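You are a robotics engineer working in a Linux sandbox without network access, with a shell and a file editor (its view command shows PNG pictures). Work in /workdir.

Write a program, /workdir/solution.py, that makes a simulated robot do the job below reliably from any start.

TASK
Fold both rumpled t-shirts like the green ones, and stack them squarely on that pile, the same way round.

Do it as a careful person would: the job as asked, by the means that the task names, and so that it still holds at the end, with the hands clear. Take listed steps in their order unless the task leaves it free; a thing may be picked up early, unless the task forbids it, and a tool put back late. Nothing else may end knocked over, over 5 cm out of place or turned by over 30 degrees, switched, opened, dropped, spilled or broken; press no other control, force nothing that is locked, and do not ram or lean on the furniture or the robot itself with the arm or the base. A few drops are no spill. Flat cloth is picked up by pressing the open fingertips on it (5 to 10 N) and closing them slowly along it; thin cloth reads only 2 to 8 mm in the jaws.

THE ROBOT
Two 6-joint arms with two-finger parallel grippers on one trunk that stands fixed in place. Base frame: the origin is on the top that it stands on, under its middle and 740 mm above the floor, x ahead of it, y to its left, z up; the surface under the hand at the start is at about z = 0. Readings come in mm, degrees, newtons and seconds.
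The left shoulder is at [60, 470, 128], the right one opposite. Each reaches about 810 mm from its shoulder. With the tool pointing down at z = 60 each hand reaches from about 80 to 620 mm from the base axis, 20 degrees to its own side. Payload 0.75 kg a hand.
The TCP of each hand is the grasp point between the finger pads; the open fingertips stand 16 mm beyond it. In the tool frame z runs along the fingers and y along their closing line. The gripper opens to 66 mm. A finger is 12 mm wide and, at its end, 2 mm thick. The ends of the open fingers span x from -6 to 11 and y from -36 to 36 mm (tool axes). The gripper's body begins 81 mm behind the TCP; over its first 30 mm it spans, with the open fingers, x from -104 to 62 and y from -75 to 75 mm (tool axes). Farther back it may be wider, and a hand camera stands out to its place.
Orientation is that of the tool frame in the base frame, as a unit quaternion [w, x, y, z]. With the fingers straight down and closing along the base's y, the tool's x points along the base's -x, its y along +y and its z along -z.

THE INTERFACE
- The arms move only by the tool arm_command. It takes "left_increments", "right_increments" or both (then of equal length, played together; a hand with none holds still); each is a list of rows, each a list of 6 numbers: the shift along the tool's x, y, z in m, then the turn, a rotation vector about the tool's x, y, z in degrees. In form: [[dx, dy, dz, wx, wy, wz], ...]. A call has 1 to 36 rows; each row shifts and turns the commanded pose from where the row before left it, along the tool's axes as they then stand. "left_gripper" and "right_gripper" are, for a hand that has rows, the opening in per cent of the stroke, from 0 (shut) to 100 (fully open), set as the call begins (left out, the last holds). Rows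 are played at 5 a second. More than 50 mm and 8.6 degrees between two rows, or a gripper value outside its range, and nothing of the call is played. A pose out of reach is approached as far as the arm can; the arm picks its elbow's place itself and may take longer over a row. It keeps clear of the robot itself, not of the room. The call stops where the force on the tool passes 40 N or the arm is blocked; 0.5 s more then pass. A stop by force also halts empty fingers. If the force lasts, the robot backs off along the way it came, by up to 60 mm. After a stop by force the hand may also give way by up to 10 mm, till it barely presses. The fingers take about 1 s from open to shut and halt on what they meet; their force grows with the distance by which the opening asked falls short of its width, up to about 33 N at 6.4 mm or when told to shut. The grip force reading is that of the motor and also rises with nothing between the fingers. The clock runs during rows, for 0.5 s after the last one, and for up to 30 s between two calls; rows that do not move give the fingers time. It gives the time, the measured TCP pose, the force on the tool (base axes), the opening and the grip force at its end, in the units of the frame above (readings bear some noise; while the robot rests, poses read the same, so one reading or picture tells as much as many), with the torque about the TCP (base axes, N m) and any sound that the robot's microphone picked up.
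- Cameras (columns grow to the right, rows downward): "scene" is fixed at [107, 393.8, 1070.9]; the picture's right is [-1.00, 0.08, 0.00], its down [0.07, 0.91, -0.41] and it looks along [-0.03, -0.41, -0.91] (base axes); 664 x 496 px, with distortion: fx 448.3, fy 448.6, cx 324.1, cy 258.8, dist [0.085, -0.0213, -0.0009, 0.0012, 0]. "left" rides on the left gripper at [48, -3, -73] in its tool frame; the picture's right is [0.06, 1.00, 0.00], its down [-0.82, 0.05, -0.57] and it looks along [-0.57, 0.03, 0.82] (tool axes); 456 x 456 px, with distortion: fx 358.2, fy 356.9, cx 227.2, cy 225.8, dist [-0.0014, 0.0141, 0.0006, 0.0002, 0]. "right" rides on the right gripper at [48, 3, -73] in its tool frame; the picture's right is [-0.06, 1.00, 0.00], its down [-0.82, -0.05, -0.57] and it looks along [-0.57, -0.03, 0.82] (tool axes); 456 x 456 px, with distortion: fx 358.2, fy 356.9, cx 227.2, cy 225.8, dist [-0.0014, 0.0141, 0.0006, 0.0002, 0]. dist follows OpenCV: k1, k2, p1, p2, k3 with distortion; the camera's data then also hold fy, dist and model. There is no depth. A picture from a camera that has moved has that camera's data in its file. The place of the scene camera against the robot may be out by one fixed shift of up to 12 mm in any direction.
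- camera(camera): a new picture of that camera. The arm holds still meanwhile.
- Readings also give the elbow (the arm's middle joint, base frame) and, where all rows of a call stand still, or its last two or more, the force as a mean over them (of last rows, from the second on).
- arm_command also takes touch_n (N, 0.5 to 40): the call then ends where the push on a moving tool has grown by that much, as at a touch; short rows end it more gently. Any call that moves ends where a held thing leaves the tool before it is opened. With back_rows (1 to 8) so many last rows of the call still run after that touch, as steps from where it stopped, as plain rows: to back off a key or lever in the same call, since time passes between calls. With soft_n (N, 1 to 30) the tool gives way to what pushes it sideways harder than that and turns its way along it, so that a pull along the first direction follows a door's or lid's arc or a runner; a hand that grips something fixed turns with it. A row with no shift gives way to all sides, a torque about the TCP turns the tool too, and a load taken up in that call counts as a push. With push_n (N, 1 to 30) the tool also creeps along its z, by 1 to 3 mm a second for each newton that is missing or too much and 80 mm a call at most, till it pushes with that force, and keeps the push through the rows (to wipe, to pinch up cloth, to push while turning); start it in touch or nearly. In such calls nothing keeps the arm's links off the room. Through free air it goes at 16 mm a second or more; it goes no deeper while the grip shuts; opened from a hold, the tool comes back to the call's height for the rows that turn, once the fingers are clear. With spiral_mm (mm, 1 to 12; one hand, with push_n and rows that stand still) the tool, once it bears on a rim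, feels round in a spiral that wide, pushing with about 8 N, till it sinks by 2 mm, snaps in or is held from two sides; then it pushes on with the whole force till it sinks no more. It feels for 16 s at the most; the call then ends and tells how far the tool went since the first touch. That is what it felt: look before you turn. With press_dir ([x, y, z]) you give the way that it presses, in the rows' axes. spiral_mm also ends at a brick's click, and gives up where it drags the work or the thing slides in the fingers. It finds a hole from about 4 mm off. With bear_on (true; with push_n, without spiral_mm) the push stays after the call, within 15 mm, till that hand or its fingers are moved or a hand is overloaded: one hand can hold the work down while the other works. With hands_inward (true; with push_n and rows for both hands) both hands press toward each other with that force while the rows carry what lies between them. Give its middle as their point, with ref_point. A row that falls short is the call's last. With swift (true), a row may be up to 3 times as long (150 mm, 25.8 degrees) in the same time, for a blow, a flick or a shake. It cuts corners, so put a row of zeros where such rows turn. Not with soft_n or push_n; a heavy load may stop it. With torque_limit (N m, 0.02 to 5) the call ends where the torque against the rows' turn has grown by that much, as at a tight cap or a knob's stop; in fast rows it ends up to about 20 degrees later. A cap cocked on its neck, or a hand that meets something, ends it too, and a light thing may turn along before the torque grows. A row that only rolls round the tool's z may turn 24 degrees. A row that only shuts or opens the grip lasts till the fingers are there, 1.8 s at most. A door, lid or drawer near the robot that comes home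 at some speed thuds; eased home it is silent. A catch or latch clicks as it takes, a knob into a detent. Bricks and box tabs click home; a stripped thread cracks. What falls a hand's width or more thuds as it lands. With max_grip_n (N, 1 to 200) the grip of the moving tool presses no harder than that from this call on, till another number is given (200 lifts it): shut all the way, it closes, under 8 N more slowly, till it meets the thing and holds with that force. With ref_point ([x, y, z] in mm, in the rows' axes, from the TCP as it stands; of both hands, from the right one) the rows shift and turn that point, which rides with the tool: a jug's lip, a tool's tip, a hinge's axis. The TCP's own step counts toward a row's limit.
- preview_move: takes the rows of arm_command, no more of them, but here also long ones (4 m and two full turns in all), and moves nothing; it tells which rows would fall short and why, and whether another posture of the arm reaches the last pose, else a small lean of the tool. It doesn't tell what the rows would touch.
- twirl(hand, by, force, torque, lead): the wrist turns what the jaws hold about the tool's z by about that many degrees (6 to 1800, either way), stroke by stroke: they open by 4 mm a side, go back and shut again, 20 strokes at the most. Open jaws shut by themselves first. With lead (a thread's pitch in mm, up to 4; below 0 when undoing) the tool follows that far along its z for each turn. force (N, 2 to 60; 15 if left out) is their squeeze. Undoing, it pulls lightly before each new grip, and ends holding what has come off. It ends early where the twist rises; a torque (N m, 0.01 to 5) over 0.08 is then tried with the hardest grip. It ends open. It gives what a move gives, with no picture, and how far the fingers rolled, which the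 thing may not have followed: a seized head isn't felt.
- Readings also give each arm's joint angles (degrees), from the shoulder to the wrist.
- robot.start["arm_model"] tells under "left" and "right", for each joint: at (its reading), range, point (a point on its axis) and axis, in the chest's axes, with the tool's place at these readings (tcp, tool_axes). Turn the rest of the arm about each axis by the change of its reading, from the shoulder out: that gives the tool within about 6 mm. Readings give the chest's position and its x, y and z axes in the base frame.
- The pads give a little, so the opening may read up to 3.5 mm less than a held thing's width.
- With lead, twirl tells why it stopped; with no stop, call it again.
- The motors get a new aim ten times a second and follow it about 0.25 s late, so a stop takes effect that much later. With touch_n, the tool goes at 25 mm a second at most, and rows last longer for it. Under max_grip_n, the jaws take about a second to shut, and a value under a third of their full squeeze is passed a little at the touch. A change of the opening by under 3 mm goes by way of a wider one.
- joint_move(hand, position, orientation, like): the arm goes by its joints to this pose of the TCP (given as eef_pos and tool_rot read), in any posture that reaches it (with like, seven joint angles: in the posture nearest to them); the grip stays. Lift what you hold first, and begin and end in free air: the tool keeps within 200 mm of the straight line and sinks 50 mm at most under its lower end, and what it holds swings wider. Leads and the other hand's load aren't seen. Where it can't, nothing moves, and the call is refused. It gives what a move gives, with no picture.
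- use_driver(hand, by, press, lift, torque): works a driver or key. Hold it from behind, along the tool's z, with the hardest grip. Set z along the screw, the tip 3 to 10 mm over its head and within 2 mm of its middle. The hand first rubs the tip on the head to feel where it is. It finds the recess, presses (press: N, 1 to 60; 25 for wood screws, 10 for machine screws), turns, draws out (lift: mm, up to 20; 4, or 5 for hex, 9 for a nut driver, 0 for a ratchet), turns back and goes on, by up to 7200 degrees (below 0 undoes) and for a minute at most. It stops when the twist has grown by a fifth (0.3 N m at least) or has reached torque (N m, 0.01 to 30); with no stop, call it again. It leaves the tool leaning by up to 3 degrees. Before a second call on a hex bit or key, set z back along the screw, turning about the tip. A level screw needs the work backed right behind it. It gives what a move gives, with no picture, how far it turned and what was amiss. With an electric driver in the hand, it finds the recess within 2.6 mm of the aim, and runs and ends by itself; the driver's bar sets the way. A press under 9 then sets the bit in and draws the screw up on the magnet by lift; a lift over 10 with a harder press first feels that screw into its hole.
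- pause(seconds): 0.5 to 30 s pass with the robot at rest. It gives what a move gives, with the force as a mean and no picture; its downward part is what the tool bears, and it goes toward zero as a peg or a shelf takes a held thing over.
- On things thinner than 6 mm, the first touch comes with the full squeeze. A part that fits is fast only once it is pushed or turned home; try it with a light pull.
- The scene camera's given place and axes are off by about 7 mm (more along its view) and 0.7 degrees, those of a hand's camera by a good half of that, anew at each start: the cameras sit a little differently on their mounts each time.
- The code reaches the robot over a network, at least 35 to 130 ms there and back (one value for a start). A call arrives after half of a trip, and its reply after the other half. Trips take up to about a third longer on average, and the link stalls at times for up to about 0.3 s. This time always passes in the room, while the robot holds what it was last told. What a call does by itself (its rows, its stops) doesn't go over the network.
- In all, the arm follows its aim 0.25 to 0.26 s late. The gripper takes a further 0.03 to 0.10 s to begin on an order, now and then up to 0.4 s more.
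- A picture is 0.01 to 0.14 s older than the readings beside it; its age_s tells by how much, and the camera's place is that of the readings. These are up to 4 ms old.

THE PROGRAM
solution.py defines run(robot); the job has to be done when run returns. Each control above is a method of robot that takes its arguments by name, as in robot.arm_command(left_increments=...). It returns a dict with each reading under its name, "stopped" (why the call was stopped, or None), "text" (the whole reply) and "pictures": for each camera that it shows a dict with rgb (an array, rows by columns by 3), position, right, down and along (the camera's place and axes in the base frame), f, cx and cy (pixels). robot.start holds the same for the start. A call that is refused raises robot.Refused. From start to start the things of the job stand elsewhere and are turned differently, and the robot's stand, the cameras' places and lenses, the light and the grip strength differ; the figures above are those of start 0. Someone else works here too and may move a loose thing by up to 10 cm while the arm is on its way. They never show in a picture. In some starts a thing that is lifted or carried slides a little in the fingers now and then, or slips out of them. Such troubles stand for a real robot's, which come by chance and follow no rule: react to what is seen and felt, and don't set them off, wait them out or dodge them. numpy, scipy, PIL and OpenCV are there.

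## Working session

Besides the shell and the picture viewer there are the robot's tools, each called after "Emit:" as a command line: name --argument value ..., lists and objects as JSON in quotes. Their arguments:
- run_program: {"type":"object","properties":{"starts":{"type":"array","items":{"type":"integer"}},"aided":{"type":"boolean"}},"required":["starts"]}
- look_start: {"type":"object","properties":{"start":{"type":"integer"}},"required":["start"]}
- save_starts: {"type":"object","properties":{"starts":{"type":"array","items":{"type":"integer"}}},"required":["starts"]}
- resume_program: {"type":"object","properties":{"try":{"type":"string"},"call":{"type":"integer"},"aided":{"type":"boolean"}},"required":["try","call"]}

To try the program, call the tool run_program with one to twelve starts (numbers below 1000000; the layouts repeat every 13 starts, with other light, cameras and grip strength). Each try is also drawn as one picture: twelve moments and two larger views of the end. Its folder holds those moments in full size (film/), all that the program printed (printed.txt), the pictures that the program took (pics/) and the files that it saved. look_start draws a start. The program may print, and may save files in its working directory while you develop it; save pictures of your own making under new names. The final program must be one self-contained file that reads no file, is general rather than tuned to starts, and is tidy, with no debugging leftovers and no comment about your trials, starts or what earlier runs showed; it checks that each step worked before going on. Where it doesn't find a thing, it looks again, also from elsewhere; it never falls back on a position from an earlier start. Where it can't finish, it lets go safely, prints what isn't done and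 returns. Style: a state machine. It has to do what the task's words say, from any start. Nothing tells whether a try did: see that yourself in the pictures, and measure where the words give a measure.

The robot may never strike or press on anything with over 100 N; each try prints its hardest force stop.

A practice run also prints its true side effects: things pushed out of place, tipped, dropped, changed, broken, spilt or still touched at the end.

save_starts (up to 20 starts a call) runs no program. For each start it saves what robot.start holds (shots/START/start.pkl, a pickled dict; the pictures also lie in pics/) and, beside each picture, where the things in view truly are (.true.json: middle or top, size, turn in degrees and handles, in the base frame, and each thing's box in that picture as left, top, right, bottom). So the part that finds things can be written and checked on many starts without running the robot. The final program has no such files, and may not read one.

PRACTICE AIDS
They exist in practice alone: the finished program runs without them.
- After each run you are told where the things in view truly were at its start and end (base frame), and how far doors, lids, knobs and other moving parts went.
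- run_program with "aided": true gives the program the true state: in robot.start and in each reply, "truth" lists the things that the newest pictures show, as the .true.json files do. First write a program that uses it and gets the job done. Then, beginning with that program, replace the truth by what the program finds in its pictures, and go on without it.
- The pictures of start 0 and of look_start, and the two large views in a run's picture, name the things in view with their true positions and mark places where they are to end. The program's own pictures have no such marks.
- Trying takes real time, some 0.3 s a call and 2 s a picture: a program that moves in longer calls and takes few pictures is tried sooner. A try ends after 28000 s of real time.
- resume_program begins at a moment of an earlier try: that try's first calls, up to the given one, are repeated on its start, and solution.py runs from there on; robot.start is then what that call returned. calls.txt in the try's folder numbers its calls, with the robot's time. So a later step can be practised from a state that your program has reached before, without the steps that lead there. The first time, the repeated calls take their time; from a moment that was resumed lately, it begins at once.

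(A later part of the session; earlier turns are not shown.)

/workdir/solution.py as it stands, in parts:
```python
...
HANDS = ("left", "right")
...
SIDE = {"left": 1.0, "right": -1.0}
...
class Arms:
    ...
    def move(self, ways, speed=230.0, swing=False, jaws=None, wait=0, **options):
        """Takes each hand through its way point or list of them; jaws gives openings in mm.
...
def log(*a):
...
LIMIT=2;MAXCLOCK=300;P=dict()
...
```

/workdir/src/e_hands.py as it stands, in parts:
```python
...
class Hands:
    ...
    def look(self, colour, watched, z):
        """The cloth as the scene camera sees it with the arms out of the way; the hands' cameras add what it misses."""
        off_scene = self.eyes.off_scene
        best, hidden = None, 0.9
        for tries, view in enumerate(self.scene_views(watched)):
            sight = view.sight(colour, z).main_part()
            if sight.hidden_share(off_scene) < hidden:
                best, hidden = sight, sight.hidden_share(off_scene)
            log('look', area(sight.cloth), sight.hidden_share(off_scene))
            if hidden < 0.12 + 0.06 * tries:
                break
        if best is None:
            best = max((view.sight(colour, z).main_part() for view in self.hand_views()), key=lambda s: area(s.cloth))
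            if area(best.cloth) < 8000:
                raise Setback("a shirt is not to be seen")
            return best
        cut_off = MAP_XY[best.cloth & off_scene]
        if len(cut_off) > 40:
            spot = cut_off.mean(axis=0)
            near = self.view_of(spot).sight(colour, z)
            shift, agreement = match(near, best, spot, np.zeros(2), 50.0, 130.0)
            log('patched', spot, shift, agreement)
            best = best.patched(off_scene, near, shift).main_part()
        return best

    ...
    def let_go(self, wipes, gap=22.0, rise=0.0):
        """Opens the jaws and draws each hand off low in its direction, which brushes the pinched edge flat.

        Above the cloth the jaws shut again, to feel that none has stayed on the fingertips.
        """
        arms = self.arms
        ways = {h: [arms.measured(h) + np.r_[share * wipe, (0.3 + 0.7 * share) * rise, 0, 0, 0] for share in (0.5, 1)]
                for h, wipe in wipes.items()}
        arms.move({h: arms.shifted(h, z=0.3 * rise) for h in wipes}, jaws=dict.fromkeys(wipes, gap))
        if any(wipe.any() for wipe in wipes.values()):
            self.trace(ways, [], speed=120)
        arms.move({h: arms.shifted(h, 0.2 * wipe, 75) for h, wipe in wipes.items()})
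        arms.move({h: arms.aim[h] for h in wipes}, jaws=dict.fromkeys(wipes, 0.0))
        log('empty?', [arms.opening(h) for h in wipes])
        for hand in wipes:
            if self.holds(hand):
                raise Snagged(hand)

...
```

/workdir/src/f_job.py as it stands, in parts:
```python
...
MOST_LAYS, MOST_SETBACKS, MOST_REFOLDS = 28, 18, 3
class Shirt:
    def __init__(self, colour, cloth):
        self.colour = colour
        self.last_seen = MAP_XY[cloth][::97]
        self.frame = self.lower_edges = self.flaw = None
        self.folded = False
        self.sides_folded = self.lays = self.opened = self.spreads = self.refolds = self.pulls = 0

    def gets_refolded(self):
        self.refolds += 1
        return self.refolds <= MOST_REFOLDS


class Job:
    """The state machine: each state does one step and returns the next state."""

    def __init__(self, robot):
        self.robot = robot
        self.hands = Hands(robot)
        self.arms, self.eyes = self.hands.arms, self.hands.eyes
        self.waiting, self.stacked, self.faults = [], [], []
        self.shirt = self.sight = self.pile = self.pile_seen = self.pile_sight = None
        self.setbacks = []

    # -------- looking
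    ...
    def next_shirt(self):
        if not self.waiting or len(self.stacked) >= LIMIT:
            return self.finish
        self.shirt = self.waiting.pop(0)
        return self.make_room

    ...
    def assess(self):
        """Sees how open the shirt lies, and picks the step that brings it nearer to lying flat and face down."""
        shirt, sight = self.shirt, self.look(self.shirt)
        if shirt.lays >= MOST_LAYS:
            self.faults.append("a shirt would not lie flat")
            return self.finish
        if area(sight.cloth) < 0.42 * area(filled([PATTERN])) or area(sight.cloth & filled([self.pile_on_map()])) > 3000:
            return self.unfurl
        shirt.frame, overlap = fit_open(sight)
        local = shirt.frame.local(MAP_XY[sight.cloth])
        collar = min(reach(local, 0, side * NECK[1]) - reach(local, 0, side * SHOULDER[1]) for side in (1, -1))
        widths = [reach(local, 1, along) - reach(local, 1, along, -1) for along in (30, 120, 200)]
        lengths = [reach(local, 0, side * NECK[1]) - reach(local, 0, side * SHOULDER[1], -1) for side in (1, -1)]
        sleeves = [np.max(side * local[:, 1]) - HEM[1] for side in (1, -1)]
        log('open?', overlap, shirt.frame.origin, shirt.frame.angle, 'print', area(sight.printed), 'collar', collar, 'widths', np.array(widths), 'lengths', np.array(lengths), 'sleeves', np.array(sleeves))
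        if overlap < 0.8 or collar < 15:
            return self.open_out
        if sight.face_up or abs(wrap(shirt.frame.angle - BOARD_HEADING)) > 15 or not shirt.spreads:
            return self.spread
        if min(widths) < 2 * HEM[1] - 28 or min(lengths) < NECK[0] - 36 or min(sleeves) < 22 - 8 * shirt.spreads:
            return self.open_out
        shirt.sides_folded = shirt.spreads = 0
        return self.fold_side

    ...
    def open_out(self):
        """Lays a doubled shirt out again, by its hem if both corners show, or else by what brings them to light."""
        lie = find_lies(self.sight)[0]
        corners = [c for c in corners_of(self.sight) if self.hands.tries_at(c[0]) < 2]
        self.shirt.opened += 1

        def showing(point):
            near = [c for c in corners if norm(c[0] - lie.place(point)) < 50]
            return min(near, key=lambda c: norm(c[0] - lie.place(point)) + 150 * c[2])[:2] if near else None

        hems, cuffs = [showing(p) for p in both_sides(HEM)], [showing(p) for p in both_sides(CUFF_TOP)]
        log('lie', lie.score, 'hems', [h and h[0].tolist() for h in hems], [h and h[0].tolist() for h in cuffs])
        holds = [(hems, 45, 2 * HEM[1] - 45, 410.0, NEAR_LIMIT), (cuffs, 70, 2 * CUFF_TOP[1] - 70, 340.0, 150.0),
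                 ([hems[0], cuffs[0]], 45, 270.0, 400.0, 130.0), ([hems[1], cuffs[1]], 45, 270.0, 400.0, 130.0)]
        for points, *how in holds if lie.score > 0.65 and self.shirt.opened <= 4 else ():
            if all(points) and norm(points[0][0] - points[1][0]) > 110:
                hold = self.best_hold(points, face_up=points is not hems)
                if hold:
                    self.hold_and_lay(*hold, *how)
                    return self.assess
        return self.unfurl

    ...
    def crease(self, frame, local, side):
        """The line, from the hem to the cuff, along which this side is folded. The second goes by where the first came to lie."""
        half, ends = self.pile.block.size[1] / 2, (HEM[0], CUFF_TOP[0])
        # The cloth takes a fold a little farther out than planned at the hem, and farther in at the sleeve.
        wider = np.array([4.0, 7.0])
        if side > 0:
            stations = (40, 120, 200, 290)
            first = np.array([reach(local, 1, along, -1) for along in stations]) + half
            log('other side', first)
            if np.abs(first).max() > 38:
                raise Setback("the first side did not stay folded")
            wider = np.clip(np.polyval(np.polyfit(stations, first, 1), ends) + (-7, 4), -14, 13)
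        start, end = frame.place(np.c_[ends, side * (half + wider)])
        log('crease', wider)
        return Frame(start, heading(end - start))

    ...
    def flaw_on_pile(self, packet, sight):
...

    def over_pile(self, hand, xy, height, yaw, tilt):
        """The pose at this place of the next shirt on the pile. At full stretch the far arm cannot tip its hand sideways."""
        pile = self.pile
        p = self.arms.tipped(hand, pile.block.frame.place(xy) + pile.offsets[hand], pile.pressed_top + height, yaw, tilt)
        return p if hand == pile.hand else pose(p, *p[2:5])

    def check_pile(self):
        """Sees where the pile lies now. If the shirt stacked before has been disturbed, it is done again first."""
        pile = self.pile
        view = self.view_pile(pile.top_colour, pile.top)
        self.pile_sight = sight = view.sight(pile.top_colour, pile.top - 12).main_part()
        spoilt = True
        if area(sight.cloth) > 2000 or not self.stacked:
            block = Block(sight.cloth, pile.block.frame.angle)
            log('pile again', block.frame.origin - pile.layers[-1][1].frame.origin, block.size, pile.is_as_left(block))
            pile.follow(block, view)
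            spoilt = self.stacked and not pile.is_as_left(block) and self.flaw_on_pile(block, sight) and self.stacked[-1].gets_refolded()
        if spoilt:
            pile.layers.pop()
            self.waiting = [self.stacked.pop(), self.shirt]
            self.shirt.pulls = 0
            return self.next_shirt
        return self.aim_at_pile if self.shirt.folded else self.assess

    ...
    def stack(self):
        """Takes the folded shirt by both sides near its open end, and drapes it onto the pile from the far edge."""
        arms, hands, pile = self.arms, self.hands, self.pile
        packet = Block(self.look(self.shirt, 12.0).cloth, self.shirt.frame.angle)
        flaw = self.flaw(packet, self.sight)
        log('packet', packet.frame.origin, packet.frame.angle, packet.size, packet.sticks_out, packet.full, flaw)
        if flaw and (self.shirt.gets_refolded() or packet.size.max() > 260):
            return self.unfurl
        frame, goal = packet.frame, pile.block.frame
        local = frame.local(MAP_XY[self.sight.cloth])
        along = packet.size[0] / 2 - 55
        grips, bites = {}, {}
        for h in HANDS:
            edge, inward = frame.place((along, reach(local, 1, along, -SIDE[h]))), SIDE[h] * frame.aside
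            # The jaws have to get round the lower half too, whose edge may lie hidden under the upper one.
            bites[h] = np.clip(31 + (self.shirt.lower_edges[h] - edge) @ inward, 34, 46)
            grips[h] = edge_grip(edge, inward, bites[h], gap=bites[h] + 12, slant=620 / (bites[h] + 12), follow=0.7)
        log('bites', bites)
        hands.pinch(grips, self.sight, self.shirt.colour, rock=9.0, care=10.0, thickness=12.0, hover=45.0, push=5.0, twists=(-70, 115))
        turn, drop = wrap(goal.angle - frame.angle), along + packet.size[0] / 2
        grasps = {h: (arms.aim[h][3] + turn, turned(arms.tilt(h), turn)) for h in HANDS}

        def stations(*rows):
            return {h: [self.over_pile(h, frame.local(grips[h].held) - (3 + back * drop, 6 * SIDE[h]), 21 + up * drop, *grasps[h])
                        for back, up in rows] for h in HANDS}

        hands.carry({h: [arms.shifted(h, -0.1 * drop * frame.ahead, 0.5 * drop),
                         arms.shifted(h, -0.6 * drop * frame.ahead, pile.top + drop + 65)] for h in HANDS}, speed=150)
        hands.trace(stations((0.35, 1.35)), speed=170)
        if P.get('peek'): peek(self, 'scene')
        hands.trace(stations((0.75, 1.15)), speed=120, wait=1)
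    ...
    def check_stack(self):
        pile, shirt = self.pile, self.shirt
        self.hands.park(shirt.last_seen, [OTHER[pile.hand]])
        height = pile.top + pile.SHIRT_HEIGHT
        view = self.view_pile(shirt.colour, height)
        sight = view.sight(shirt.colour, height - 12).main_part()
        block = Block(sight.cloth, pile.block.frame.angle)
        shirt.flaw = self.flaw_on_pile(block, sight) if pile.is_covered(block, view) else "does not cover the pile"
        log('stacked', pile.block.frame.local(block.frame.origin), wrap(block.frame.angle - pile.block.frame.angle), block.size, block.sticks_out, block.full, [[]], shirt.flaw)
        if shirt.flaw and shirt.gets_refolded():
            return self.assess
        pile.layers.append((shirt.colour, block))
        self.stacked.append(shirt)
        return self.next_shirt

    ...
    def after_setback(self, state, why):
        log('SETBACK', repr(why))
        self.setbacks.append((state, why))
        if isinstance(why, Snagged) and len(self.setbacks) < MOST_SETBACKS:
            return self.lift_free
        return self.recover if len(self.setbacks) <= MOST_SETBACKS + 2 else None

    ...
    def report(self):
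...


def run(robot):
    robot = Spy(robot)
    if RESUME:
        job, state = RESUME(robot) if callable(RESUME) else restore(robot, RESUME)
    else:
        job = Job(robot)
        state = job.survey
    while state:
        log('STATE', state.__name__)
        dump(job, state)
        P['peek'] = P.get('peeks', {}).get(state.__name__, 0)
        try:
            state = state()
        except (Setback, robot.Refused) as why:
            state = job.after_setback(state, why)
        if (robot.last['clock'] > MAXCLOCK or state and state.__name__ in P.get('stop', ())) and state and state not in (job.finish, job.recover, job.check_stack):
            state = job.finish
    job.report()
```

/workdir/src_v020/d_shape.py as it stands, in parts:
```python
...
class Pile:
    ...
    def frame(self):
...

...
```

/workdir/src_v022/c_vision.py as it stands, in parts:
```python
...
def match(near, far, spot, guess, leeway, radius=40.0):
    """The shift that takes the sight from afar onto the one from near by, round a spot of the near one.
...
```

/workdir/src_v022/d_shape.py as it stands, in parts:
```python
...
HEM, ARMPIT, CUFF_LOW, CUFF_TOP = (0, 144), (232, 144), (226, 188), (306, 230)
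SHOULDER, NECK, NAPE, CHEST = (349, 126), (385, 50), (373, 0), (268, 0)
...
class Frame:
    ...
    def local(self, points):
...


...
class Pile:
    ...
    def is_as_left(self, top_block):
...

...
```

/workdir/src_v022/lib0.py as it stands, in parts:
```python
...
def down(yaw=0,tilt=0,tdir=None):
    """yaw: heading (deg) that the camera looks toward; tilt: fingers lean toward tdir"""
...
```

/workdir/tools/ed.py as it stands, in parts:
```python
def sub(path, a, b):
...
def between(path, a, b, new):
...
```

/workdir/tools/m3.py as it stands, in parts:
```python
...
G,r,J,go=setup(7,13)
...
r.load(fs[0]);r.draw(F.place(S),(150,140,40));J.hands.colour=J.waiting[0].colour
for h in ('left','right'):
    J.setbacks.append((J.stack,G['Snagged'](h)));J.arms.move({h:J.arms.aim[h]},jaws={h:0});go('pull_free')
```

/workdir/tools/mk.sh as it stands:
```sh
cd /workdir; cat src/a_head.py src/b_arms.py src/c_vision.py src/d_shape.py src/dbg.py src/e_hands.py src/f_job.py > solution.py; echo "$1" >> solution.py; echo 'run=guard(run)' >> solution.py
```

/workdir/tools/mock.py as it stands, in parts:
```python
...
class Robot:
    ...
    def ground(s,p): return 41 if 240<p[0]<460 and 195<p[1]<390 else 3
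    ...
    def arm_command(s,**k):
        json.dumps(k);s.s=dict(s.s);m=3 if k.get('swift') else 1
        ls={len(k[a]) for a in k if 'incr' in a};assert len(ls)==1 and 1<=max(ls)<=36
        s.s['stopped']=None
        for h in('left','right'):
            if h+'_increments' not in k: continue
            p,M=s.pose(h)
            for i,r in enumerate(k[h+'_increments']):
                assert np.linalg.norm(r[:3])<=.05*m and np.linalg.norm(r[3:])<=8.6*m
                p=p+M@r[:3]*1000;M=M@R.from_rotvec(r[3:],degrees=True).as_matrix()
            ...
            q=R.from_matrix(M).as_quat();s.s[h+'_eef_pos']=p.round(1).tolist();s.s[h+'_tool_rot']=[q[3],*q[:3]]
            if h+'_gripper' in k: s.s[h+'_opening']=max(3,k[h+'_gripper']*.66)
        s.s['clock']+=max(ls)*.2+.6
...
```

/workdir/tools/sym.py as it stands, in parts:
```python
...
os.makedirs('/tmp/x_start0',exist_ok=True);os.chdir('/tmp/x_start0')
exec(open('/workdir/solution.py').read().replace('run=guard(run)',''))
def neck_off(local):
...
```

```bash
cd /workdir; head -c 700 runs/026_start86/calls.txt; echo; tail -3 runs/026_start86/calls.txt | cut -c1-400; python3 - <<'E'
exec(open('tools/ed.py').read())
sub('f_job.py','''        if min(widths) < 2 * HEM[1] - 28 or min(lengths) < NECK[0] - 36 or min(sleeves) < 22 - 8 * shirt.spreads:
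            return self.open_out
''','''        slack = np.clip(shirt.spreads - 2, 0, 3)
        tucked_under = collar < 31 - 5 * slack or min(lengths) < NECK[0] - 18 - 6 * slack
        if tucked_under or min(widths) < 2 * HEM[1] - 28 or min(sleeves) < 22 - 8 * shirt.spreads:
            return self.open_out
''')
sub('f_job.py','self.shirt.opened <= 4 else','self.shirt.opened <= 4 + min(self.shirt.spreads, 3) else')
sub('f_job.py','np.array([4.0, 7.0])','np.array([2.0, 4.0])')
sub('f_job.py','+ (-7, 4), -14, 13)','- (11, 0), -16, 12)')
sub('f_job.py','''        # The cloth takes a fold a little farther out than planned at the hem, and farther in at the sleeve.
''','''        # The cloth takes a fold farther out at the hem than at the sleeve, so the line is set a little aslant.
''')
sub('f_job.py','''        self.folded = False
        self.sides''','''        self.folded, self.aim_off = False, np.zeros(2)
        self.sides''')
sub('f_job.py','''        def stations(*rows):
            return {h: [self.over_pile(h, frame.local(grips[h].held) - (3 + back * drop, 6 * SIDE[h]), 21 + up * drop, *grasps[h])
                        for back, up in rows] for h in HANDS}
''','''        ends = {h: frame.local(grips[h].held) - (3, 6 * SIDE[h]) + self.shirt.aim_off for h in HANDS}

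        def stations(*rows):
            return {h: [self.over_pile(h, ends[h] - (back * drop, 0), 21 + up * drop, *grasps[h]) for back, up in rows] for h in HANDS}
''')
sub('f_job.py','''turn)) for h in HANDS}

        ends''','''turn)) for h in HANDS}
        ends''')
sub('f_job.py','''        if shirt.flaw and shirt.gets_refolded():
''','''        if shirt.flaw and shirt.gets_refolded(shirt.flaw):
            shirt.aim_off = shirt.aim_off - 0.5 * np.clip(pile.block.frame.local(block.frame.origin), -20, 20)
''')
sub('f_job.py','''    def gets_refolded(self):
        self.refolds += 1
        return self.refolds <= MOST_REFOLDS
''','''    def gets_refolded(self, flaw):
        if self.refolds >= MOST_REFOLDS:
            return False
        print(f"Folding a shirt again: it {flaw}.")
        self.refolds += 1
        return True
''')
sub('f_job.py','self.shirt.gets_refolded() or','self.shirt.gets_refolded(flaw) or')
sub('f_job.py','''            spoilt = self.stacked and not pile.is_as_left(block) and self.flaw_on_pile(block, sight) and self.stacked[-1].gets_refolded()
''','''            flaw = self.stacked and not pile.is_as_left(block) and self.flaw_on_pile(block, sight)
            spoilt = flaw and self.stacked[-1].gets_refolded("has been disturbed")
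''')
sub('f_job.py','''        self.setbacks.append((state, why))
''','''        print(f"Setback in {state.__name__}: {why}.")
        self.setbacks.append((state, why))
''')
E
cat > tools/final.py <<'E'
import re
doc='''"""Folds two rumpled t-shirts like the green ones and stacks them on that pile, the same way round.

Each shirt is passed from hand to hand and drawn over the table's edge till it lies open, and is then spread face down.
Both sides are folded in, the strip is folded in half, and the packet is draped onto the pile. Every step is checked by
the jaws or the cameras; a shirt that is not like the green ones in the end is taken off and folded again.
"""

'''
out=doc
for n in 'a_head b_arms c_vision d_shape e_hands f_job'.split():
    for l in open(f'/workdir/src/{n}.py'):
        if re.match(r'\s*(log\(|for h in grips: log\(|if P\.get|P\[)',l): continue
        out+=l
out=out.replace(' or len(self.stacked) >= LIMIT','')
out=out[:out.index('def run(robot):')]+'''def run(robot):
    job = Job(robot)
    state = job.survey
    while state:
        try:
            state = state()
        except (Setback, robot.Refused) as why:
            state = job.after_setback(state, why)
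    job.report()
'''
open('/workdir/solution.py','w').write(out)
E
python3 tools/final.py; python3 -m pyflakes solution.py 2>&1 | head; grep -n "log\|peek\|P\.get\|truth\|LIMIT\b" solution.py | head; cat src/c_vision.py; sed -n '1,/^class Block/p' src/d_shape.py
```

```text
1 1.8 s arm_command
2 1.9 s camera
3 2.4 s camera
4 4.3 s arm_command
5 4.3 s camera
6 5.9 s arm_command
7 7.7 s arm_command
8 9.5 s arm_command
9 11.3 s arm_command
10 13.1 s arm_command
11 14.4 s arm_command
12 14.4 s camera
13 15.6 s arm_command
14 15.7 s camera
15 17.7 s arm_command
16 17.8 s camera
17 19.8 s arm_command
18 19.9 s camera
19 20.1 s camera
20 21.6 s arm_command
21 24.2 s arm_command
22 25.4 s arm_command
23 26.8 s arm_command
24 28.4 s arm_command
25 34.0 s arm_command
26 35.0 s arm_command
27 36.8 s arm_command
28 36.9 s camera
29 38.5 s arm_command
30 38.5 s camera
31 41.9 s arm_command
32 41.9 s camera
33 42.2 s camera
34 43.5 s arm_command
35 45.1 s arm_command
36 46.3
137 226.7 s arm_command
138 226.8 s camera
139 226.9 s camera
python3.13: No module named pyflakes
375:    return cv2.morphologyEx(mask.astype(np.uint8), operation, disc(radius)) > 0
411:        logs = np.log(self.rgb + 4)
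412:        self.chroma = logs[..., [0, 2]] - logs[..., [1]]
1118:NEAR_LIMIT, FAR_LIMIT, BEYOND_EDGE = 116.0, 460.0, 545.0
1271:            cramped = sum(max(0, by) for by in (240 - arms.radius(hand, tip), abs(tip[1]) - 530, 170 - norm(tip), 4 * (tip[0] - FAR_LIMIT)))
1391:        holds = [(hems, 45, 2 * HEM[1] - 45, 410.0, NEAR_LIMIT), (cuffs, 70, 2 * CUFF_TOP[1] - 70, 340.0, 150.0),

# ---------------------------------------------------------------- the cameras
# Pictures are laid onto a map of the table: rows run along x, columns along y.

CELL = 2.0
MAP_CORNER = np.array([-260.0, -720.0])
MAP_XY = MAP_CORNER + CELL * np.moveaxis(np.mgrid[:440, :670], 0, -1)
PRINT_HUE, PILE_HUE = -53.0, -130.0
GREEN = 0.3 * towards(PILE_HUE)


def cell_of(xy):
    return np.clip(np.round((np.asarray(xy) - MAP_CORNER) / CELL).astype(int), 0, np.array(MAP_XY.shape[:2]) - 1)


def read_map(values, xy):
    cells = cell_of(xy)
    return values[cells[..., 0], cells[..., 1]]


def disc(radius):
    size = 2 * int(round(radius / CELL)) + 1
    return cv2.getStructuringElement(cv2.MORPH_ELLIPSE, (size, size))


def morph(mask, operation, radius):
    return cv2.morphologyEx(mask.astype(np.uint8), operation, disc(radius)) > 0


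def area(mask):
    return float(mask.sum()) * CELL ** 2


def blobs(mask, least_area):
    """The connected parts of a map, largest first."""
    _, labels, stats, _ = cv2.connectedComponentsWithStats(mask.astype(np.uint8))
    order = 1 + np.argsort(-stats[1:, cv2.CC_STAT_AREA])
    return [labels == k for k in order if stats[k, cv2.CC_STAT_AREA] * CELL ** 2 >= least_area]


def outline(mask):
    contours, _ = cv2.findContours(mask.astype(np.uint8), cv2.RETR_EXTERNAL, cv2.CHAIN_APPROX_NONE)
    if not contours:
        raise Setback("there is no cloth where it should be")
    return MAP_CORNER + CELL * max(contours, key=cv2.contourArea)[:, 0, ::-1]


def deepest(mask):
    """The place that lies farthest inside a map's cloth."""
    return MAP_XY.reshape(-1, 2)[np.argmax(ndimage.distance_transform_edt(mask))]


class View:
    """A picture, with its colours told against the grey of the table."""

    def __init__(self, picture, shift=0.0):
        self.picture = picture
        self.position = np.array(picture["position"], float) + shift
        self.axes = np.array([picture["right"], picture["down"], picture["along"]], float)
        self.focal = np.array([picture["f"], picture.get("fy", picture["f"])])
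        self.centre = np.array([picture["cx"], picture["cy"]])
        self.rgb = cv2.GaussianBlur(np.asarray(picture["rgb"], np.float32), (0, 0), 0.7)
        logs = np.log(self.rgb + 4)
        self.chroma = logs[..., [0, 2]] - logs[..., [1]]
        self.light = self.rgb.max(axis=2)
        plain = (np.linalg.norm(self.chroma, axis=2) < 0.22) & (self.light > 60)
        if plain.sum() > 500:
            plain &= self.light >= np.percentile(self.light[plain], 60)
            self.chroma -= np.median(self.chroma[plain], axis=0)
            self.light /= np.median(self.light[plain])
        else:
            self.light /= np.percentile(self.light, 95)

    def pixels(self, points):
        x, y, z = np.moveaxis((points - self.position) @ self.axes.T, -1, 0)
        x, y = x / np.maximum(z, 1e-3), y / np.maximum(z, 1e-3)
        k1, k2, p1, p2, k3 = self.picture.get("dist", np.zeros(5))
        x, y = np.clip(x, -1.3, 1.3), np.clip(y, -1.1, 1.1)
        r2 = x * x + y * y
        gain = 1 + r2 * (k1 + r2 * (k2 + r2 * k3))
        bent = np.stack([x * gain + 2 * p1 * x * y + p2 * (r2 + 2 * x * x),
                         y * gain + 2 * p2 * x * y + p1 * (r2 + 2 * y * y)], axis=-1)
        return bent * self.focal + self.centre

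    def mapped(self, image, z):
        uv = self.pixels(np.dstack([MAP_XY, np.full(MAP_XY.shape[:2], z)])).astype(np.float32)
        return cv2.remap(np.asarray(image, np.float32), uv[..., 0], uv[..., 1], cv2.INTER_LINEAR)

    def coloured(self, hue, least, spread=22.0):
        along, aside = self.chroma @ towards(hue), np.abs(self.chroma @ towards(hue + 90))
        return (along > least) & (aside < along * np.tan(np.radians(spread))) & (self.light > 0.17)

    def print_centre(self, colour, z):
        """The middle of the round print on cloth of this colour, from as much of its rim as shows; or None."""
        printed = ndimage.binary_fill_holes(self.sight(colour, z).printed)
        if area(printed) < 2500:
            return None
        rim = outline(printed)
        rim = rim[read_map(morph(self.mapped(self.cloth(colour), z) > 0.5, cv2.MORPH_DILATE, 10), rim)]
        start = np.r_[MAP_XY[printed].mean(axis=0), np.sqrt(area(printed) / np.pi)]
        return optimize.least_squares(lambda v: np.r_[np.linalg.norm(rim - v[:2], axis=1) - v[2], 0.1 * (v - start)],
                                      start, loss="soft_l1").x[:2]

    def cloth(self, colour):
        return self.coloured(heading(colour), 0.45 * norm(colour))

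    def sight(self, colour, z):
        """Maps, at the height z, of the cloth of this colour, of its print, and of what is surely not that cloth."""
        orange = self.coloured(PRINT_HUE, 0.5, 12.0)
        cloth = self.cloth(colour)
        free = ~cloth & (self.light > 0.4)
        cloth, orange, free = np.moveaxis(self.mapped(np.dstack([cloth, orange, free]), z) > 0.5, -1, 0)
        parts = blobs(morph(cloth, cv2.MORPH_OPEN, 2), 300)
        parts = [part for part in parts if morph(part, cv2.MORPH_ERODE, 6).any()]
        cloth = np.any(parts, axis=0) if parts else np.zeros_like(cloth)
        near = morph(cloth, cv2.MORPH_DILATE, 14)
        printed = np.zeros_like(cloth)
        for spot in blobs(orange, 40):
            if (spot & near).any():
                printed |= spot
        cloth |= morph(cloth | printed, cv2.MORPH_CLOSE, 14) & morph(printed, cv2.MORPH_DILATE, 30)
        return Sight(ndimage.binary_fill_holes(cloth), printed, free)


class Sight:
    """Where a shirt shows on the map of the table."""

    def __init__(self, cloth, printed, free):
        self.cloth, self.printed, self.free = cloth, printed, free & ~cloth
        self.signed = self.cloth.astype(np.float32) - self.free
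        self.face_up = area(printed) > 500

    def main_part(self):
        cloth = (blobs(self.cloth, 0) or [self.cloth])[0]
        return Sight(cloth, self.printed & cloth, self.free)

    def hidden_share(self, ignored=False):
        """How much of the outline may be the edge of something in the way."""
        if area(self.cloth) < 3000:
            return 1.0
        unknown = morph(~(self.cloth | self.free | ignored), cv2.MORPH_OPEN, 8)
        return float(np.mean(read_map(morph(unknown, cv2.MORPH_DILATE, 6), outline(self.cloth))))

    def has_moved_since(self, before):
        near = morph(before.cloth, cv2.MORPH_DILATE, 60)
        return area(morph(self.cloth & before.free & near, cv2.MORPH_OPEN, 6)) > 1200

    def patched(self, where, other, shift):
        """This sight, with one part of it taken from another that lies off by the shift."""
        def patch(name):
            return np.where(where, ndimage.shift(getattr(other, name), -shift / CELL, order=0), getattr(self, name))
        return Sight(patch("cloth"), patch("printed"), patch("free"))


def mount_error(arms, hand, picture):
    """Where the hand's camera truly sits against its given place (tool axes), from the open fingertips that it sees."""
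    view, axes = View(picture), arms.axes(hand)
    half = arms.opening(hand) / 2 + 0.2
    corners = arms.tips(hand) + np.array([[6.0, -half, 0.0], [6.0, half, 0.0]]) @ axes.T
    seen = []
    for (u, v), inward in zip(view.pixels(corners).astype(int) - 45, (1, -1)):
        window = view.light[v:v + 91, u:u + 91]
        dark, bright = np.percentile(window, [5, 70])
        rows, columns = np.nonzero(blobs(window < dark + 0.3 * (bright - dark), 0)[0])
        best = np.argmax(0.6 * inward * columns - rows)
        seen.append([u + columns[best], v + rows[best]])

    def misfit(error):
        return np.r_[(view.pixels(corners - axes @ error) - seen).ravel() / 2.0, error / 3.0]

    return optimize.least_squares(misfit, np.zeros(3)).x


def match(near, far, spot, guess, leeway, radius=40.0):
    """The shift that takes the sight from afar onto the one from near by, round a spot of the near one.

    Also gives the share of that neighbourhood in which the two then agree.
    """
    size, slack = int(2 * radius / CELL), 30
    row, column = (np.asarray(spot) - MAP_CORNER) / CELL
    centre = (np.asarray(spot) - guess - MAP_CORNER) / CELL
    wide = cv2.getRectSubPix(far.signed, (2 * (size + slack) + 1,) * 2, (float(centre[1]), float(centre[0])))
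    steps = CELL * np.moveaxis(np.mgrid[-slack:slack + 1, -slack:slack + 1], 0, -1)
    weight = np.exp(-0.5 * ((CELL * np.mgrid[-size:size + 1, -size:size + 1]) ** 2).sum(0) / radius ** 2)
    results = []
    for turn in (-6.0, -3.0, 0.0, 3.0, 6.0):
        warp = cv2.getRotationMatrix2D((float(column), float(row)), turn, 1.0)
        warp[:, 2] += [size - column, size - row]
        patch = (cv2.warpAffine(near.signed, warp, weight.shape) * weight).astype(np.float32)
        agree = cv2.matchTemplate(wide, patch, cv2.TM_CCORR) / max(np.abs(patch).sum(), 1.0)
        score = agree - 0.01 * (steps ** 2).sum(-1) / leeway ** 2 - 0.0002 * turn ** 2
        best = np.unravel_index(np.argmax(score), score.shape)
        results.append((score[best], guess - steps[best], (1 + agree[best]) / 2))
    return max(results, key=lambda r: r[0])[1:]


class Eyes:
    """Takes pictures, and learns how far each arm's readings lie from the scene camera's map."""

    def __init__(self, robot, arms):
        self.robot, self.arms = robot, arms
        self.mount = {h: mount_error(arms, h, robot.start["pictures"][h]) for h in HANDS}
        self.offsets = []
        scene = View(robot.start["pictures"]["scene"])
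        self.scene_camera = scene.position
        self.off_scene = morph(scene.mapped(np.ones_like(scene.light), 0.0) < 0.5, cv2.MORPH_DILATE, 10)

    def view(self, camera):
        picture = self.robot.camera(camera=camera)["pictures"][camera]
        return View(picture, self.arms.axes(camera) @ self.mount[camera] if camera in HANDS else 0.0)

    def offset(self, hand, xy):
        """What to add to a place on the map to get this arm there, and how unsure that is."""
        def likeness(a, b):
            near = np.exp(-0.5 * norm(a[1] - b[1]) ** 2 / 500.0 ** 2)
            return near * (15.0 ** 2 + (a[0] == b[0]) * 10.0 ** 2)

        query = (hand, np.asarray(xy[:2], float))
        if not self.offsets:
            return np.zeros(2), np.sqrt(likeness(query, query))
        among = np.array([[likeness(a, b) for b in self.offsets] for a in self.offsets])
        toward = np.array([likeness(query, a) for a in self.offsets])
        weights = np.linalg.solve(among + np.diag([a[3] ** 2 for a in self.offsets]), toward)
        return weights @ [a[2] for a in self.offsets], np.sqrt(likeness(query, query) - weights @ toward)

    def for_arm(self, hand, xy):
        return np.asarray(xy[:2], float) + self.offset(hand, xy)[0]

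    def for_map(self, hand, xy):
        return np.asarray(xy[:2], float) - self.offset(hand, xy)[0]

    def on_map(self, xy):
        """Where a place that is given from the robot's base lies on the map."""
        return np.mean([self.for_map(h, xy) for h in HANDS], axis=0)

    def learn(self, hand, xy, offset, doubt):
        self.offsets.append((hand, np.array(xy[:2], float), np.array(offset, float), doubt))


def find_colours(view):
    """The colours of the rumpled shirts: large, strongly coloured patches that are not the green pile."""
    strong = (np.linalg.norm(view.chroma, axis=2) > 0.3) & (view.light > 0.4)
    strong &= ~view.coloured(PILE_HUE, 0.1) & ~view.coloured(PRINT_HUE, 0.1, 15.0)
    chroma = view.mapped(view.chroma, 20.0)
    patches = blobs(morph(view.mapped(strong, 20.0) > 0.5, cv2.MORPH_OPEN, 8), 3000)
    colours = []
    for patch in patches:
        colour = np.median(chroma[patch], axis=0)
        if all(abs(wrap(heading(colour) - heading(c))) > 25 for c in colours):
            colours.append(colour)
    return colours


def corners_of(sight, size=30.0):
    """Tips of the outline that point into free table: (place, inward direction, share of cloth round it)."""
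    if not sight.cloth.any():
        return []
    kernel = disc(size).astype(np.float32) / disc(size).sum()
    line = outline(sight.cloth)
    share = 1 - read_map(cv2.filter2D(sight.free.astype(np.float32), -1, kernel), line)
    share = ndimage.gaussian_filter1d(share, 1.5, mode="wrap")
    points = MAP_XY[sight.cloth]
    found = []
    for k in np.nonzero((share == ndimage.minimum_filter1d(share, 21, mode="wrap")) & (share < 0.45))[0]:
        round_it = points[np.linalg.norm(points - line[k], axis=1) < 1.3 * size]
        found.append((line[k], unit(round_it.mean(axis=0) - line[k]), float(share[k])))
    return found



# ---------------------------------------------------------------- the shape of a t-shirt
# The pattern has x from the hem to the neck and y to the side, in mm.

HEM, ARMPIT, CUFF_LOW, CUFF_TOP = (0, 144), (232, 144), (226, 188), (306, 230)
SHOULDER, NECK, NAPE, CHEST = (349, 126), (385, 50), (373, 0), (268, 0)
PRINT_RADIUS = 40.0
HALF_PATTERN = np.array([HEM, ARMPIT, CUFF_LOW, CUFF_TOP, SHOULDER, NECK], float)
PATTERN = np.vstack([HALF_PATTERN, NAPE, HALF_PATTERN[::-1] * [1, -1]])
COARSE = 3


def both_sides(point):
    return np.array([point, point], float) * [[1, 1], [1, -1]]


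def evenly(polygon, step):
    closed = np.vstack([polygon, polygon[:1]])
    along = np.r_[0, np.cumsum(np.linalg.norm(np.diff(closed, axis=0), axis=1))]
    at = np.linspace(0, along[-1], int(along[-1] / step), endpoint=False)
    return np.c_[np.interp(at, along, closed[:, 0]), np.interp(at, along, closed[:, 1])]


def filled(polygons, shape=MAP_XY.shape[:2], corner=MAP_CORNER, cell=CELL):
    mask = np.zeros(shape, np.uint8)
    for polygon in polygons:
        cv2.fillPoly(mask, [np.round((polygon - corner)[:, ::-1] / cell * 16).astype(np.int32)], 1, shift=4)
    return mask > 0


class Lie:
    """How a shirt lies: the pattern, doubled over along one line.

    The values are the line's middle and heading on the table, the same in the pattern,
    and the share of its extent that the cloth keeps on either side of the line and along it.
    """

    RIM = evenly(PATTERN, 12.0)

    def __init__(self, values, score=0.0):
        self.values, self.score = np.array(values, float), score

    def from_line(self, points):
        return turned(np.asarray(points) - self.values[3:5], -self.values[5])

    def on_table(self, local):
        depth = np.abs(local[..., 1]) * np.where(local[..., 1] > 0, *self.values[6:8])
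        kept = 1 - (1 - self.values[8]) * np.exp(-depth / 200)
        return self.values[:2] + turned(np.stack([local[..., 0] * kept, depth], axis=-1), self.values[2])

    def place(self, points):
        return self.on_table(self.from_line(points))

    def parts(self):
        local = self.from_line(self.RIM)
        return [self.on_table(local[side]) for side in (local[:, 1] > 0, local[:, 1] <= 0) if side.sum() > 2]


def climb(score, values, steps):
    """Raises the score by changing one value at a time."""
    best = score(values)
    for scale in (1.0, 0.5, 0.25):
        for _ in range(6):
            before = best
            for step in np.vstack([np.diag(steps), -np.diag(steps)]) * scale:
                trial = score(values + step)
                if trial > best:
                    values, best = values + step, trial
            if best < before + 0.001:
                break
    return values, best


def find_lies(sight):
    """The ways of lying that explain the outline and the print best, the best first."""
    line = outline(sight.cloth)
    low, high = cell_of(line.min(axis=0) - 160), cell_of(line.max(axis=0) + 160)
    window = (slice(low[0], high[0], COARSE), slice(low[1], high[1], COARSE))
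    cloth = sight.cloth[window]
    # Tips of cloth and notches between them tell the most.
    share = ndimage.gaussian_filter(cloth.astype(float), 25 / (COARSE * CELL))
    gain = np.where(cloth, 1 + 12 * (1 - share) ** 3, -(0.8 + 12 * share ** 3) * np.where(sight.free[window], 1, 0.3))
    gain /= gain[cloth].sum()
    printed = MAP_XY[sight.printed][::8]
    usual = np.array([0.93, 0.93, 0.88])

    def score(values):
        lie = Lie(values)
        total = gain[filled(lie.parts(), cloth.shape, MAP_XY[low[0], low[1]], COARSE * CELL)].sum()
        if len(printed):
            beyond = np.linalg.norm(printed - lie.place(CHEST), axis=1) - PRINT_RADIUS
            total -= min(0.2, np.mean(np.maximum(beyond, 0) ** 2) / 110.0 ** 2)
        return total - 0.5 * np.sum((values[6:] - usual) ** 2) - 2 * np.sum(np.maximum(values[6:] - 1, 0))

    hull = cv2.approxPolyDP(cv2.convexHull(line.astype(np.float32)), 20, True)[:, 0]
    guesses = []
    for a, b in sorted(zip(hull, np.roll(hull, -1, axis=0)), key=lambda edge: -norm(edge[1] - edge[0]))[:2]:
        for angle in range(0, 181, 10):
            local = turned(Lie.RIM, -angle)
            options = []
            for level in np.arange(local[:, 1].min() + 3, local[:, 1].max() + 10, 20.0):
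                cut = local[np.abs(local[:, 1] - level) < 16, 0]
                middle = turned([(cut.min() + cut.max()) / 2, level], angle)
                options.append(np.r_[(a + b) / 2, heading(b - a), middle, angle, usual])
            guesses.append(max(options, key=score))
    steps = [14, 14, 4, 14, 14, 5, 0.07, 0.07, 0.05]
    lies = [Lie(*climb(score, values, steps)) for values in sorted(guesses, key=score, reverse=True)[:24]]
    return sorted(lies, key=lambda lie: -lie.score)


class Frame:
    """Axes on the table."""

    def __init__(self, origin, angle):
        self.origin, self.angle = np.asarray(origin, float), wrap(angle)
        self.ahead, self.aside = towards(angle), towards(angle + 90)

    def place(self, points):
        return self.origin + turned(points, self.angle)

    def local(self, points):
        return turned(np.asarray(points) - self.origin, -self.angle)


def fit_open(sight):
    """The frame in which the pattern lies best on the cloth, and the share by which the two overlap."""
    cloth = sight.cloth
    beyond = CELL * (ndimage.distance_transform_edt(~cloth) - ndimage.distance_transform_edt(cloth))
    weights = np.where(np.abs(Lie.RIM[:, 1]) > HEM[1] + 5, 0.3, 1.0)

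    def misfit(values):
        cells = (Frame(values[:2], values[2]).place(Lie.RIM * values[3:]) - MAP_CORNER) / CELL
        return np.r_[weights * ndimage.map_coordinates(beyond, cells.T, order=1, mode="nearest"), 100 * (values[3:] - 1)]

    fits = []
    for angle in range(0, 360, 45):
        start = np.r_[MAP_XY[cloth].mean(axis=0) - 0.52 * NECK[0] * towards(angle), angle, 1, 1]
        values = optimize.least_squares(misfit, start, loss="soft_l1", f_scale=8, x_scale=[1, 1, 0.3, 0.005, 0.005],
                                        bounds=([-np.inf] * 3 + [0.85, 0.85], [np.inf] * 3 + [1.1, 1.1])).x
        frame = Frame(values[:2], values[2])
        pattern = filled([frame.place(PATTERN)])
        fits.append((frame, area(pattern & cloth) / area(pattern | cloth)))
    return max(fits, key=lambda fit: fit[1])


def side_frame(sight, frame, side):
    """The frame of an open shirt, made exact by the seam on one side and the hem next to it."""
    def edge(middle, size):
        line = frame.local(outline(sight.cloth))
        part = line[np.all(np.abs(line - middle) < size, axis=1)]
        if len(part) < 10:
            raise Setback("the shirt does not lie where it was spread")
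        return part

    along_seam = (115, side * 200), (85, 140)
    frame = Frame(frame.origin, frame.angle + np.degrees(np.polyfit(*edge(*along_seam).T, 1)[0]))
    seam = np.median(edge(*along_seam)[:, 1])
    hem = np.median(edge((-20, seam - side * 45), (100, 30))[:, 0])
    return Frame(frame.place((hem, seam - side * HEM[1])), frame.angle)


class Block:
```

```bash
cd /workdir; python3 - <<'E'
exec(open('tools/ed.py').read())
sub('e_hands.py','arms.move({h: arms.aim[h] for h in wipes}, jaws=dict.fromkeys(wipes, 0.0))','arms.move({h: arms.aim[h] for h in wipes}, wait=1, jaws=dict.fromkeys(wipes, 0.0))')
s=open('tools/mock.py').read()
s=s.replace("s.s[h+'_opening']=max(3,k[h+'_gripper']*.66)","s.s[h+'_opening']=max(3*(p[2]-s.ground(p)<60 or s.s[h+'_opening']==3 or getattr(s,'snag',0)),k[h+'_gripper']*.66)")
open('tools/mock.py','w').write(s)
s=open('tools/m3.py').read()
s=s.replace("for h in ('left','right'):\n    J.setb","for h in ('left','left','right','right'):\n    J.setb").replace("J.arms.move({h:J.arms.aim[h]},jaws={h:0});go('pull_free')","r.snag=1;J.arms.move({h:J.arms.aim[h]},jaws={h:0});r.snag=0;go('lift_free')")
open('tools/m3.py','w').write(s)
E
sh tools/mk.sh "LIMIT=2;MAXCLOCK=800"; python3 tools/m3.py 2>&1 | grep -v "\] pinch" | cut -c1-200 | tail -42
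python3 tools/final.py; python3 - <<'E'
import ast,re,collections,builtins
s=open('/workdir/solution.py').read();t=ast.parse(s)
words=collections.Counter(re.findall(r'[A-Za-z_]\w*',s))
defs={n.name for n in ast.walk(t) if isinstance(n,(ast.FunctionDef,ast.ClassDef))}|{n.id for n in ast.walk(t) if isinstance(n,ast.Name) and isinstance(n.ctx,ast.Store)}|{n.attr for n in ast.walk(t) if isinstance(n,ast.Attribute) and isinstance(n.ctx,ast.Store)}|{n.arg for n in ast.walk(t) if isinstance(n,ast.arg)}
print('once:',[d for d in defs if words[d]<2])
print('undefined:',{n.id for n in ast.walk(t) if isinstance(n,ast.Name)}-defs-set(dir(builtins)))
for f in ast.walk(t):
    if isinstance(f,ast.FunctionDef):
        st={n.id for n in ast.walk(f) if isinstance(n,ast.Name) and isinstance(n.ctx,ast.Store)}|{a.arg for a in f.args.args};ld={n.id for n in ast.walk(f) if isinstance(n,ast.Name) and isinstance(n.ctx,ast.Load)}
        if st-ld-{'_','self'}: print(f.name,st-ld)
print(len(s.splitlines()),max(map(len,s.splitlines())))
E
```

```text
spread -> assess sim 26 cpu 1.3
assess -> fold_side sim 4 cpu 0.5
   WARN clear 6 strain 0 twist 81 roll 0 {'left': [119.0, 78.0, 130.0, -5.0, 32.0, -0.0], 'right': [373.0, 55.0, 133.0, -5.0, 22.0, -0.0]}
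   WARN clear 6 strain 0 twist 81 roll 0 {'left': [119.0, 78.0, 130.0, -5.0, 32.0, -0.0], 'right': [373.0, 55.0, 133.0, -5.0, 22.0, -0.0]}
spread -> assess sim 26 cpu 1.2
assess -> fold_side sim 3 cpu 0.4
spread -> open_out sim 0 cpu 0.2
assess -> spread sim 0 cpu 0.3
fold_side -> fold_side sim 20 cpu 1.2
fold_side -> swing_strip sim 22 cpu 1.5
swing_strip -> fold_in_half sim 16 cpu 1.2
   WARN clear 7 strain 0 twist 119 roll 23 {'left': [475.0, 28.0, 115.0, -75.0, 16.0, -10.0], 'right': [510.0, -112.0, 116.0, -75.0, 9.0, 21.0]}
   WARN clear 7 strain 0 twist 119 roll 23 {'left': [475.0, 28.0, 115.0, -75.0, 16.0, -10.0], 'right': [510.0, -112.0, 116.0, -75.0, 9.0, 21.0]}
   WARN clear 6 strain 0 twist 121 roll 20 {'left': [332.0, -8.0, 137.0, -75.0, 9.0, -2.0], 'right': [367.0, -152.0, 137.0, -75.0, 10.0, 15.0]}
   WARN clear 6 strain 0 twist 121 roll 20 {'left': [332.0, -8.0, 137.0, -75.0, 9.0, -2.0], 'right': [367.0, -152.0, 137.0, -75.0, 10.0, 15.0]}
   WARN clear 6 strain 0 twist 130 roll 18 {'left': [227.0, -36.0, 84.0, -75.0, 10.0, 4.0], 'right': [262.0, -181.0, 84.0, -75.0, 16.0, 11.0]}
   WARN clear 6 strain 0 twist 130 roll 18 {'left': [227.0, -36.0, 84.0, -75.0, 10.0, 4.0], 'right': [262.0, -181.0, 84.0, -75.0, 16.0, 11.0]}
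   WARN clear -4 strain 0 twist 147 roll 16 {'left': [111.0, -67.0, 95.0, -75.0, 10.0, 7.0], 'right': [146.0, -213.0, 97.0, -75.0, 1.0, 9.0]}
   WARN clear -4 strain 0 twist 147 roll 16 {'left': [111.0, -67.0, 95.0, -75.0, 10.0, 7.0], 'right': [146.0, -213.0, 97.0, -75.0, 1.0, 9.0]}
   WARN clear -4 strain 0 twist 147 roll 10 {'left': [111.0, -67.0, 95.0, -75.0, 10.0, 7.0], 'right': [146.0, -213.0, 97.0, -75.0, 1.0, 9.0]}
   WARN clear -4 strain 0 twist 147 roll 10 {'left': [111.0, -67.0, 95.0, -75.0, 10.0, 7.0], 'right': [146.0, -213.0, 97.0, -75.0, 1.0, 9.0]}
fold_in_half -> check_pile sim 25 cpu 1.4
check_pile -> aim_at_pile sim 3 cpu 0.2
aim_at_pile -> stack sim 5 cpu 0.3
   WARN clear 15 strain 9 twist 75 roll 22 {'left': [368.0, 333.0, 243.0, 0.0, 9.0, -21.0], 'right': [360.0, 251.0, 243.0, -0.0, 79.0, 0.0]}
   WARN clear 15 strain 9 twist 75 roll 22 {'left': [368.0, 333.0, 243.0, 0.0, 9.0, -21.0], 'right': [360.0, 251.0, 243.0, -0.0, 79.0, 0.0]}
   WARN clear 48 strain 15 twist 66 roll 22 {'left': [424.0, 333.0, 215.0, 0.0, 8.0, -21.0], 'right': [412.0, 243.0, 215.0, -0.0, 81.0, -0.0]}
   WARN clear 48 strain 15 twist 66 roll 22 {'left': [424.0, 333.0, 215.0, 0.0, 8.0, -21.0], 'right': [412.0, 243.0, 215.0, -0.0, 81.0, -0.0]}
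   WARN clear 47 strain 15 twist 65 roll 23 {'left': [405.0, 333.0, 153.0, 0.0, 8.0, -21.0], 'right': [397.0, 250.0, 152.0, -0.0, 75.0, -0.0]}
   WARN clear 47 strain 15 twist 65 roll 23 {'left': [405.0, 333.0, 153.0, 0.0, 8.0, -21.0], 'right': [397.0, 250.0, 152.0, -0.0, 75.0, -0.0]}
   WARN clear 47 strain 7 twist 68 roll 24 {'left': [361.0, 334.0, 118.0, 0.0, 9.0, -21.0], 'right': [353.0, 250.0, 118.0, -0.0, 68.0, -0.0]}
   WARN clear 47 strain 9 twist 68 roll 24 {'left': [361.0, 334.0, 118.0, 0.0, 9.0, -21.0], 'right': [353.0, 250.0, 118.0, -0.0, 68.0, -0.0]}
stack -> check_stack sim 38 cpu 1.3
Folding a shirt again: it does not lie squarely on the pile.
check_stack -> assess sim 5 cpu 0.3
recover -> stack sim 3 cpu 0.1
8
finish -> None sim 1 cpu 0.1
lift_free -> make_room sim 32 cpu 0.8
lift_free -> make_room sim 35 cpu 0.9
lift_free -> make_room sim 34 cpu 0.9
lift_free -> make_room sim 33 cpu 0.8
once: ['__str__']
undefined: {'Rotation', 'ndimage', 'cv2', 're', 'np', 'itertools', 'optimize'}
look {'agreement'}
1734 140
```

```bash
cd /workdir; python3 - <<'E'
exec(open('tools/ed.py').read())
sub('e_hands.py','shift, agreement = match(near, best','shift, _ = match(near, best')
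sub('e_hands.py',"log('patched', spot, shift, agreement)","log('patched', spot, shift)")
between('f_job.py','\n    def gets_refolded','\n\nclass Job','')
sub('f_job.py','self.spreads = self.refolds = self.pulls','self.spreads = self.pulls')
sub('f_job.py','        self.setbacks = []\n','        self.setbacks, self.refolds = [], 0\n')
s=open('src/f_job.py').read()
for a in ('self.shirt.gets_refolded','self.stacked[-1].gets_refolded','shirt.gets_refolded'): s=s.replace(a,'self.may_refold')
open('src/f_job.py','w').write(s)
sub('f_job.py','    def over_pile(self','''    def may_refold(self, flaw):
        """Counts one more shirt to be done again for this flaw, unless there have been too many."""
        if self.refolds >= MOST_REFOLDS:
            return False
        print(f"Folding a shirt again: it {flaw}.")
        self.refolds += 1
        return True

    def over_pile(self''')
sub('f_job.py','''            flaw = self.stacked and not pile.is_as_left(block) and self.flaw_on_pile(block, sight)
            spoilt = flaw and self.may_refold("has been disturbed")
''','''            spoilt = self.stacked and not pile.is_as_left(block)
            if spoilt:
                flaw = self.stacked[-1].flaw = self.flaw_on_pile(block, sight)
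                spoilt = flaw and self.may_refold("has been disturbed")
''')
E
sed -n '/^class Shirt/,/# -------- looking/p;/def check_pile/,/def aim_at/p' src/f_job.py
sh tools/mk.sh "LIMIT=2;MAXCLOCK=800"; python3 tools/m3.py 2>&1 | grep -v "\] pinch\|WARN" | cut -c1-200 | tail -16
python3 tools/final.py; python3 -m py_compile solution.py; cp -r src src_v027; cp solution.py src_v027/solution_clean.py; tail -32 solution.py
```

```text
class Shirt:
    def __init__(self, colour, cloth):
        self.colour = colour
        self.last_seen = MAP_XY[cloth][::97]
        self.frame = self.lower_edges = self.flaw = None
        self.folded, self.aim_off = False, np.zeros(2)
        self.sides_folded = self.lays = self.opened = self.spreads = self.pulls = 0


class Job:
    """The state machine: each state does one step and returns the next state."""

    def __init__(self, robot):
        self.robot = robot
        self.hands = Hands(robot)
        self.arms, self.eyes = self.hands.arms, self.hands.eyes
        self.waiting, self.stacked, self.faults = [], [], []
        self.shirt = self.sight = self.pile = self.pile_seen = self.pile_sight = None
        self.setbacks, self.refolds = [], 0

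    # -------- looking
    def check_pile(self):
        """Sees where the pile lies now. If the shirt stacked before has been disturbed, it is done again first."""
        pile = self.pile
        view = self.view_pile(pile.top_colour, pile.top)
        self.pile_sight = sight = view.sight(pile.top_colour, pile.top - 12).main_part()
        spoilt = True
        if area(sight.cloth) > 2000 or not self.stacked:
            block = Block(sight.cloth, pile.block.frame.angle)
            log('pile again', block.frame.origin - pile.layers[-1][1].frame.origin, block.size, pile.is_as_left(block))
            pile.follow(block, view)
            spoilt = self.stacked and not pile.is_as_left(block)
            if spoilt:
                flaw = self.stacked[-1].flaw = self.flaw_on_pile(block, sight)
                spoilt = flaw and self.may_refold("has been disturbed")
        if spoilt:
            pile.layers.pop()
            self.waiting = [self.stacked.pop(), self.shirt]
            self.shirt.pulls = 0
            return self.next_shirt
        return self.aim_at_pile if self.shirt.folded else self.assess

    def aim_at_pile(self):
fold_side -> fold_side sim 20 cpu 1.3
fold_side -> swing_strip sim 22 cpu 1.2
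swing_strip -> fold_in_half sim 16 cpu 1.0
fold_in_half -> check_pile sim 25 cpu 1.3
check_pile -> aim_at_pile sim 3 cpu 0.2
aim_at_pile -> stack sim 5 cpu 0.3
stack -> check_stack sim 38 cpu 1.3
Folding a shirt again: it does not lie squarely on the pile.
check_stack -> assess sim 5 cpu 0.3
recover -> stack sim 3 cpu 0.1
8
finish -> None sim 1 cpu 0.1
lift_free -> make_room sim 32 cpu 0.8
lift_free -> make_room sim 35 cpu 0.9
lift_free -> make_room sim 34 cpu 0.9
lift_free -> make_room sim 33 cpu 1.0
        self.hands.let_go({h: np.zeros(2) for h in HANDS}, gap=45.0)
        if len(self.setbacks) >= MOST_SETBACKS or state == self.finish:
            self.faults.append(str(why))
            return self.finish
        if state in (self.survey, self.measure_pile):
            return self.survey
        if state == self.make_room:
            return state
        checks_first = state in (self.swing_strip, self.fold_in_half, self.check_pile, self.aim_at_pile, self.stack, self.check_stack)
        may_repeat = checks_first or (state == self.fold_side and isinstance(why, Missed))
        return state if may_repeat and [s for s, _ in self.setbacks[-4:]].count(state) < 4 else self.assess

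    def finish(self):
        self.hands.park(evenly(self.pile_on_map() if self.pile else WORK_AREA, 30.0))
        return None

    def report(self):
        if len(self.stacked) < 2:
            print(f"Not done: only {len(self.stacked)} of the 2 shirts folded and stacked.")
        for fault in self.faults + [f"a stacked shirt {shirt.flaw}" for shirt in self.stacked if shirt.flaw]:
            print(f"Not done: {fault}.")


def run(robot):
    job = Job(robot)
    state = job.survey
    while state:
        try:
            state = state()
        except (Setback, robot.Refused) as why:
            state = job.after_setback(state, why)
    job.report()
```

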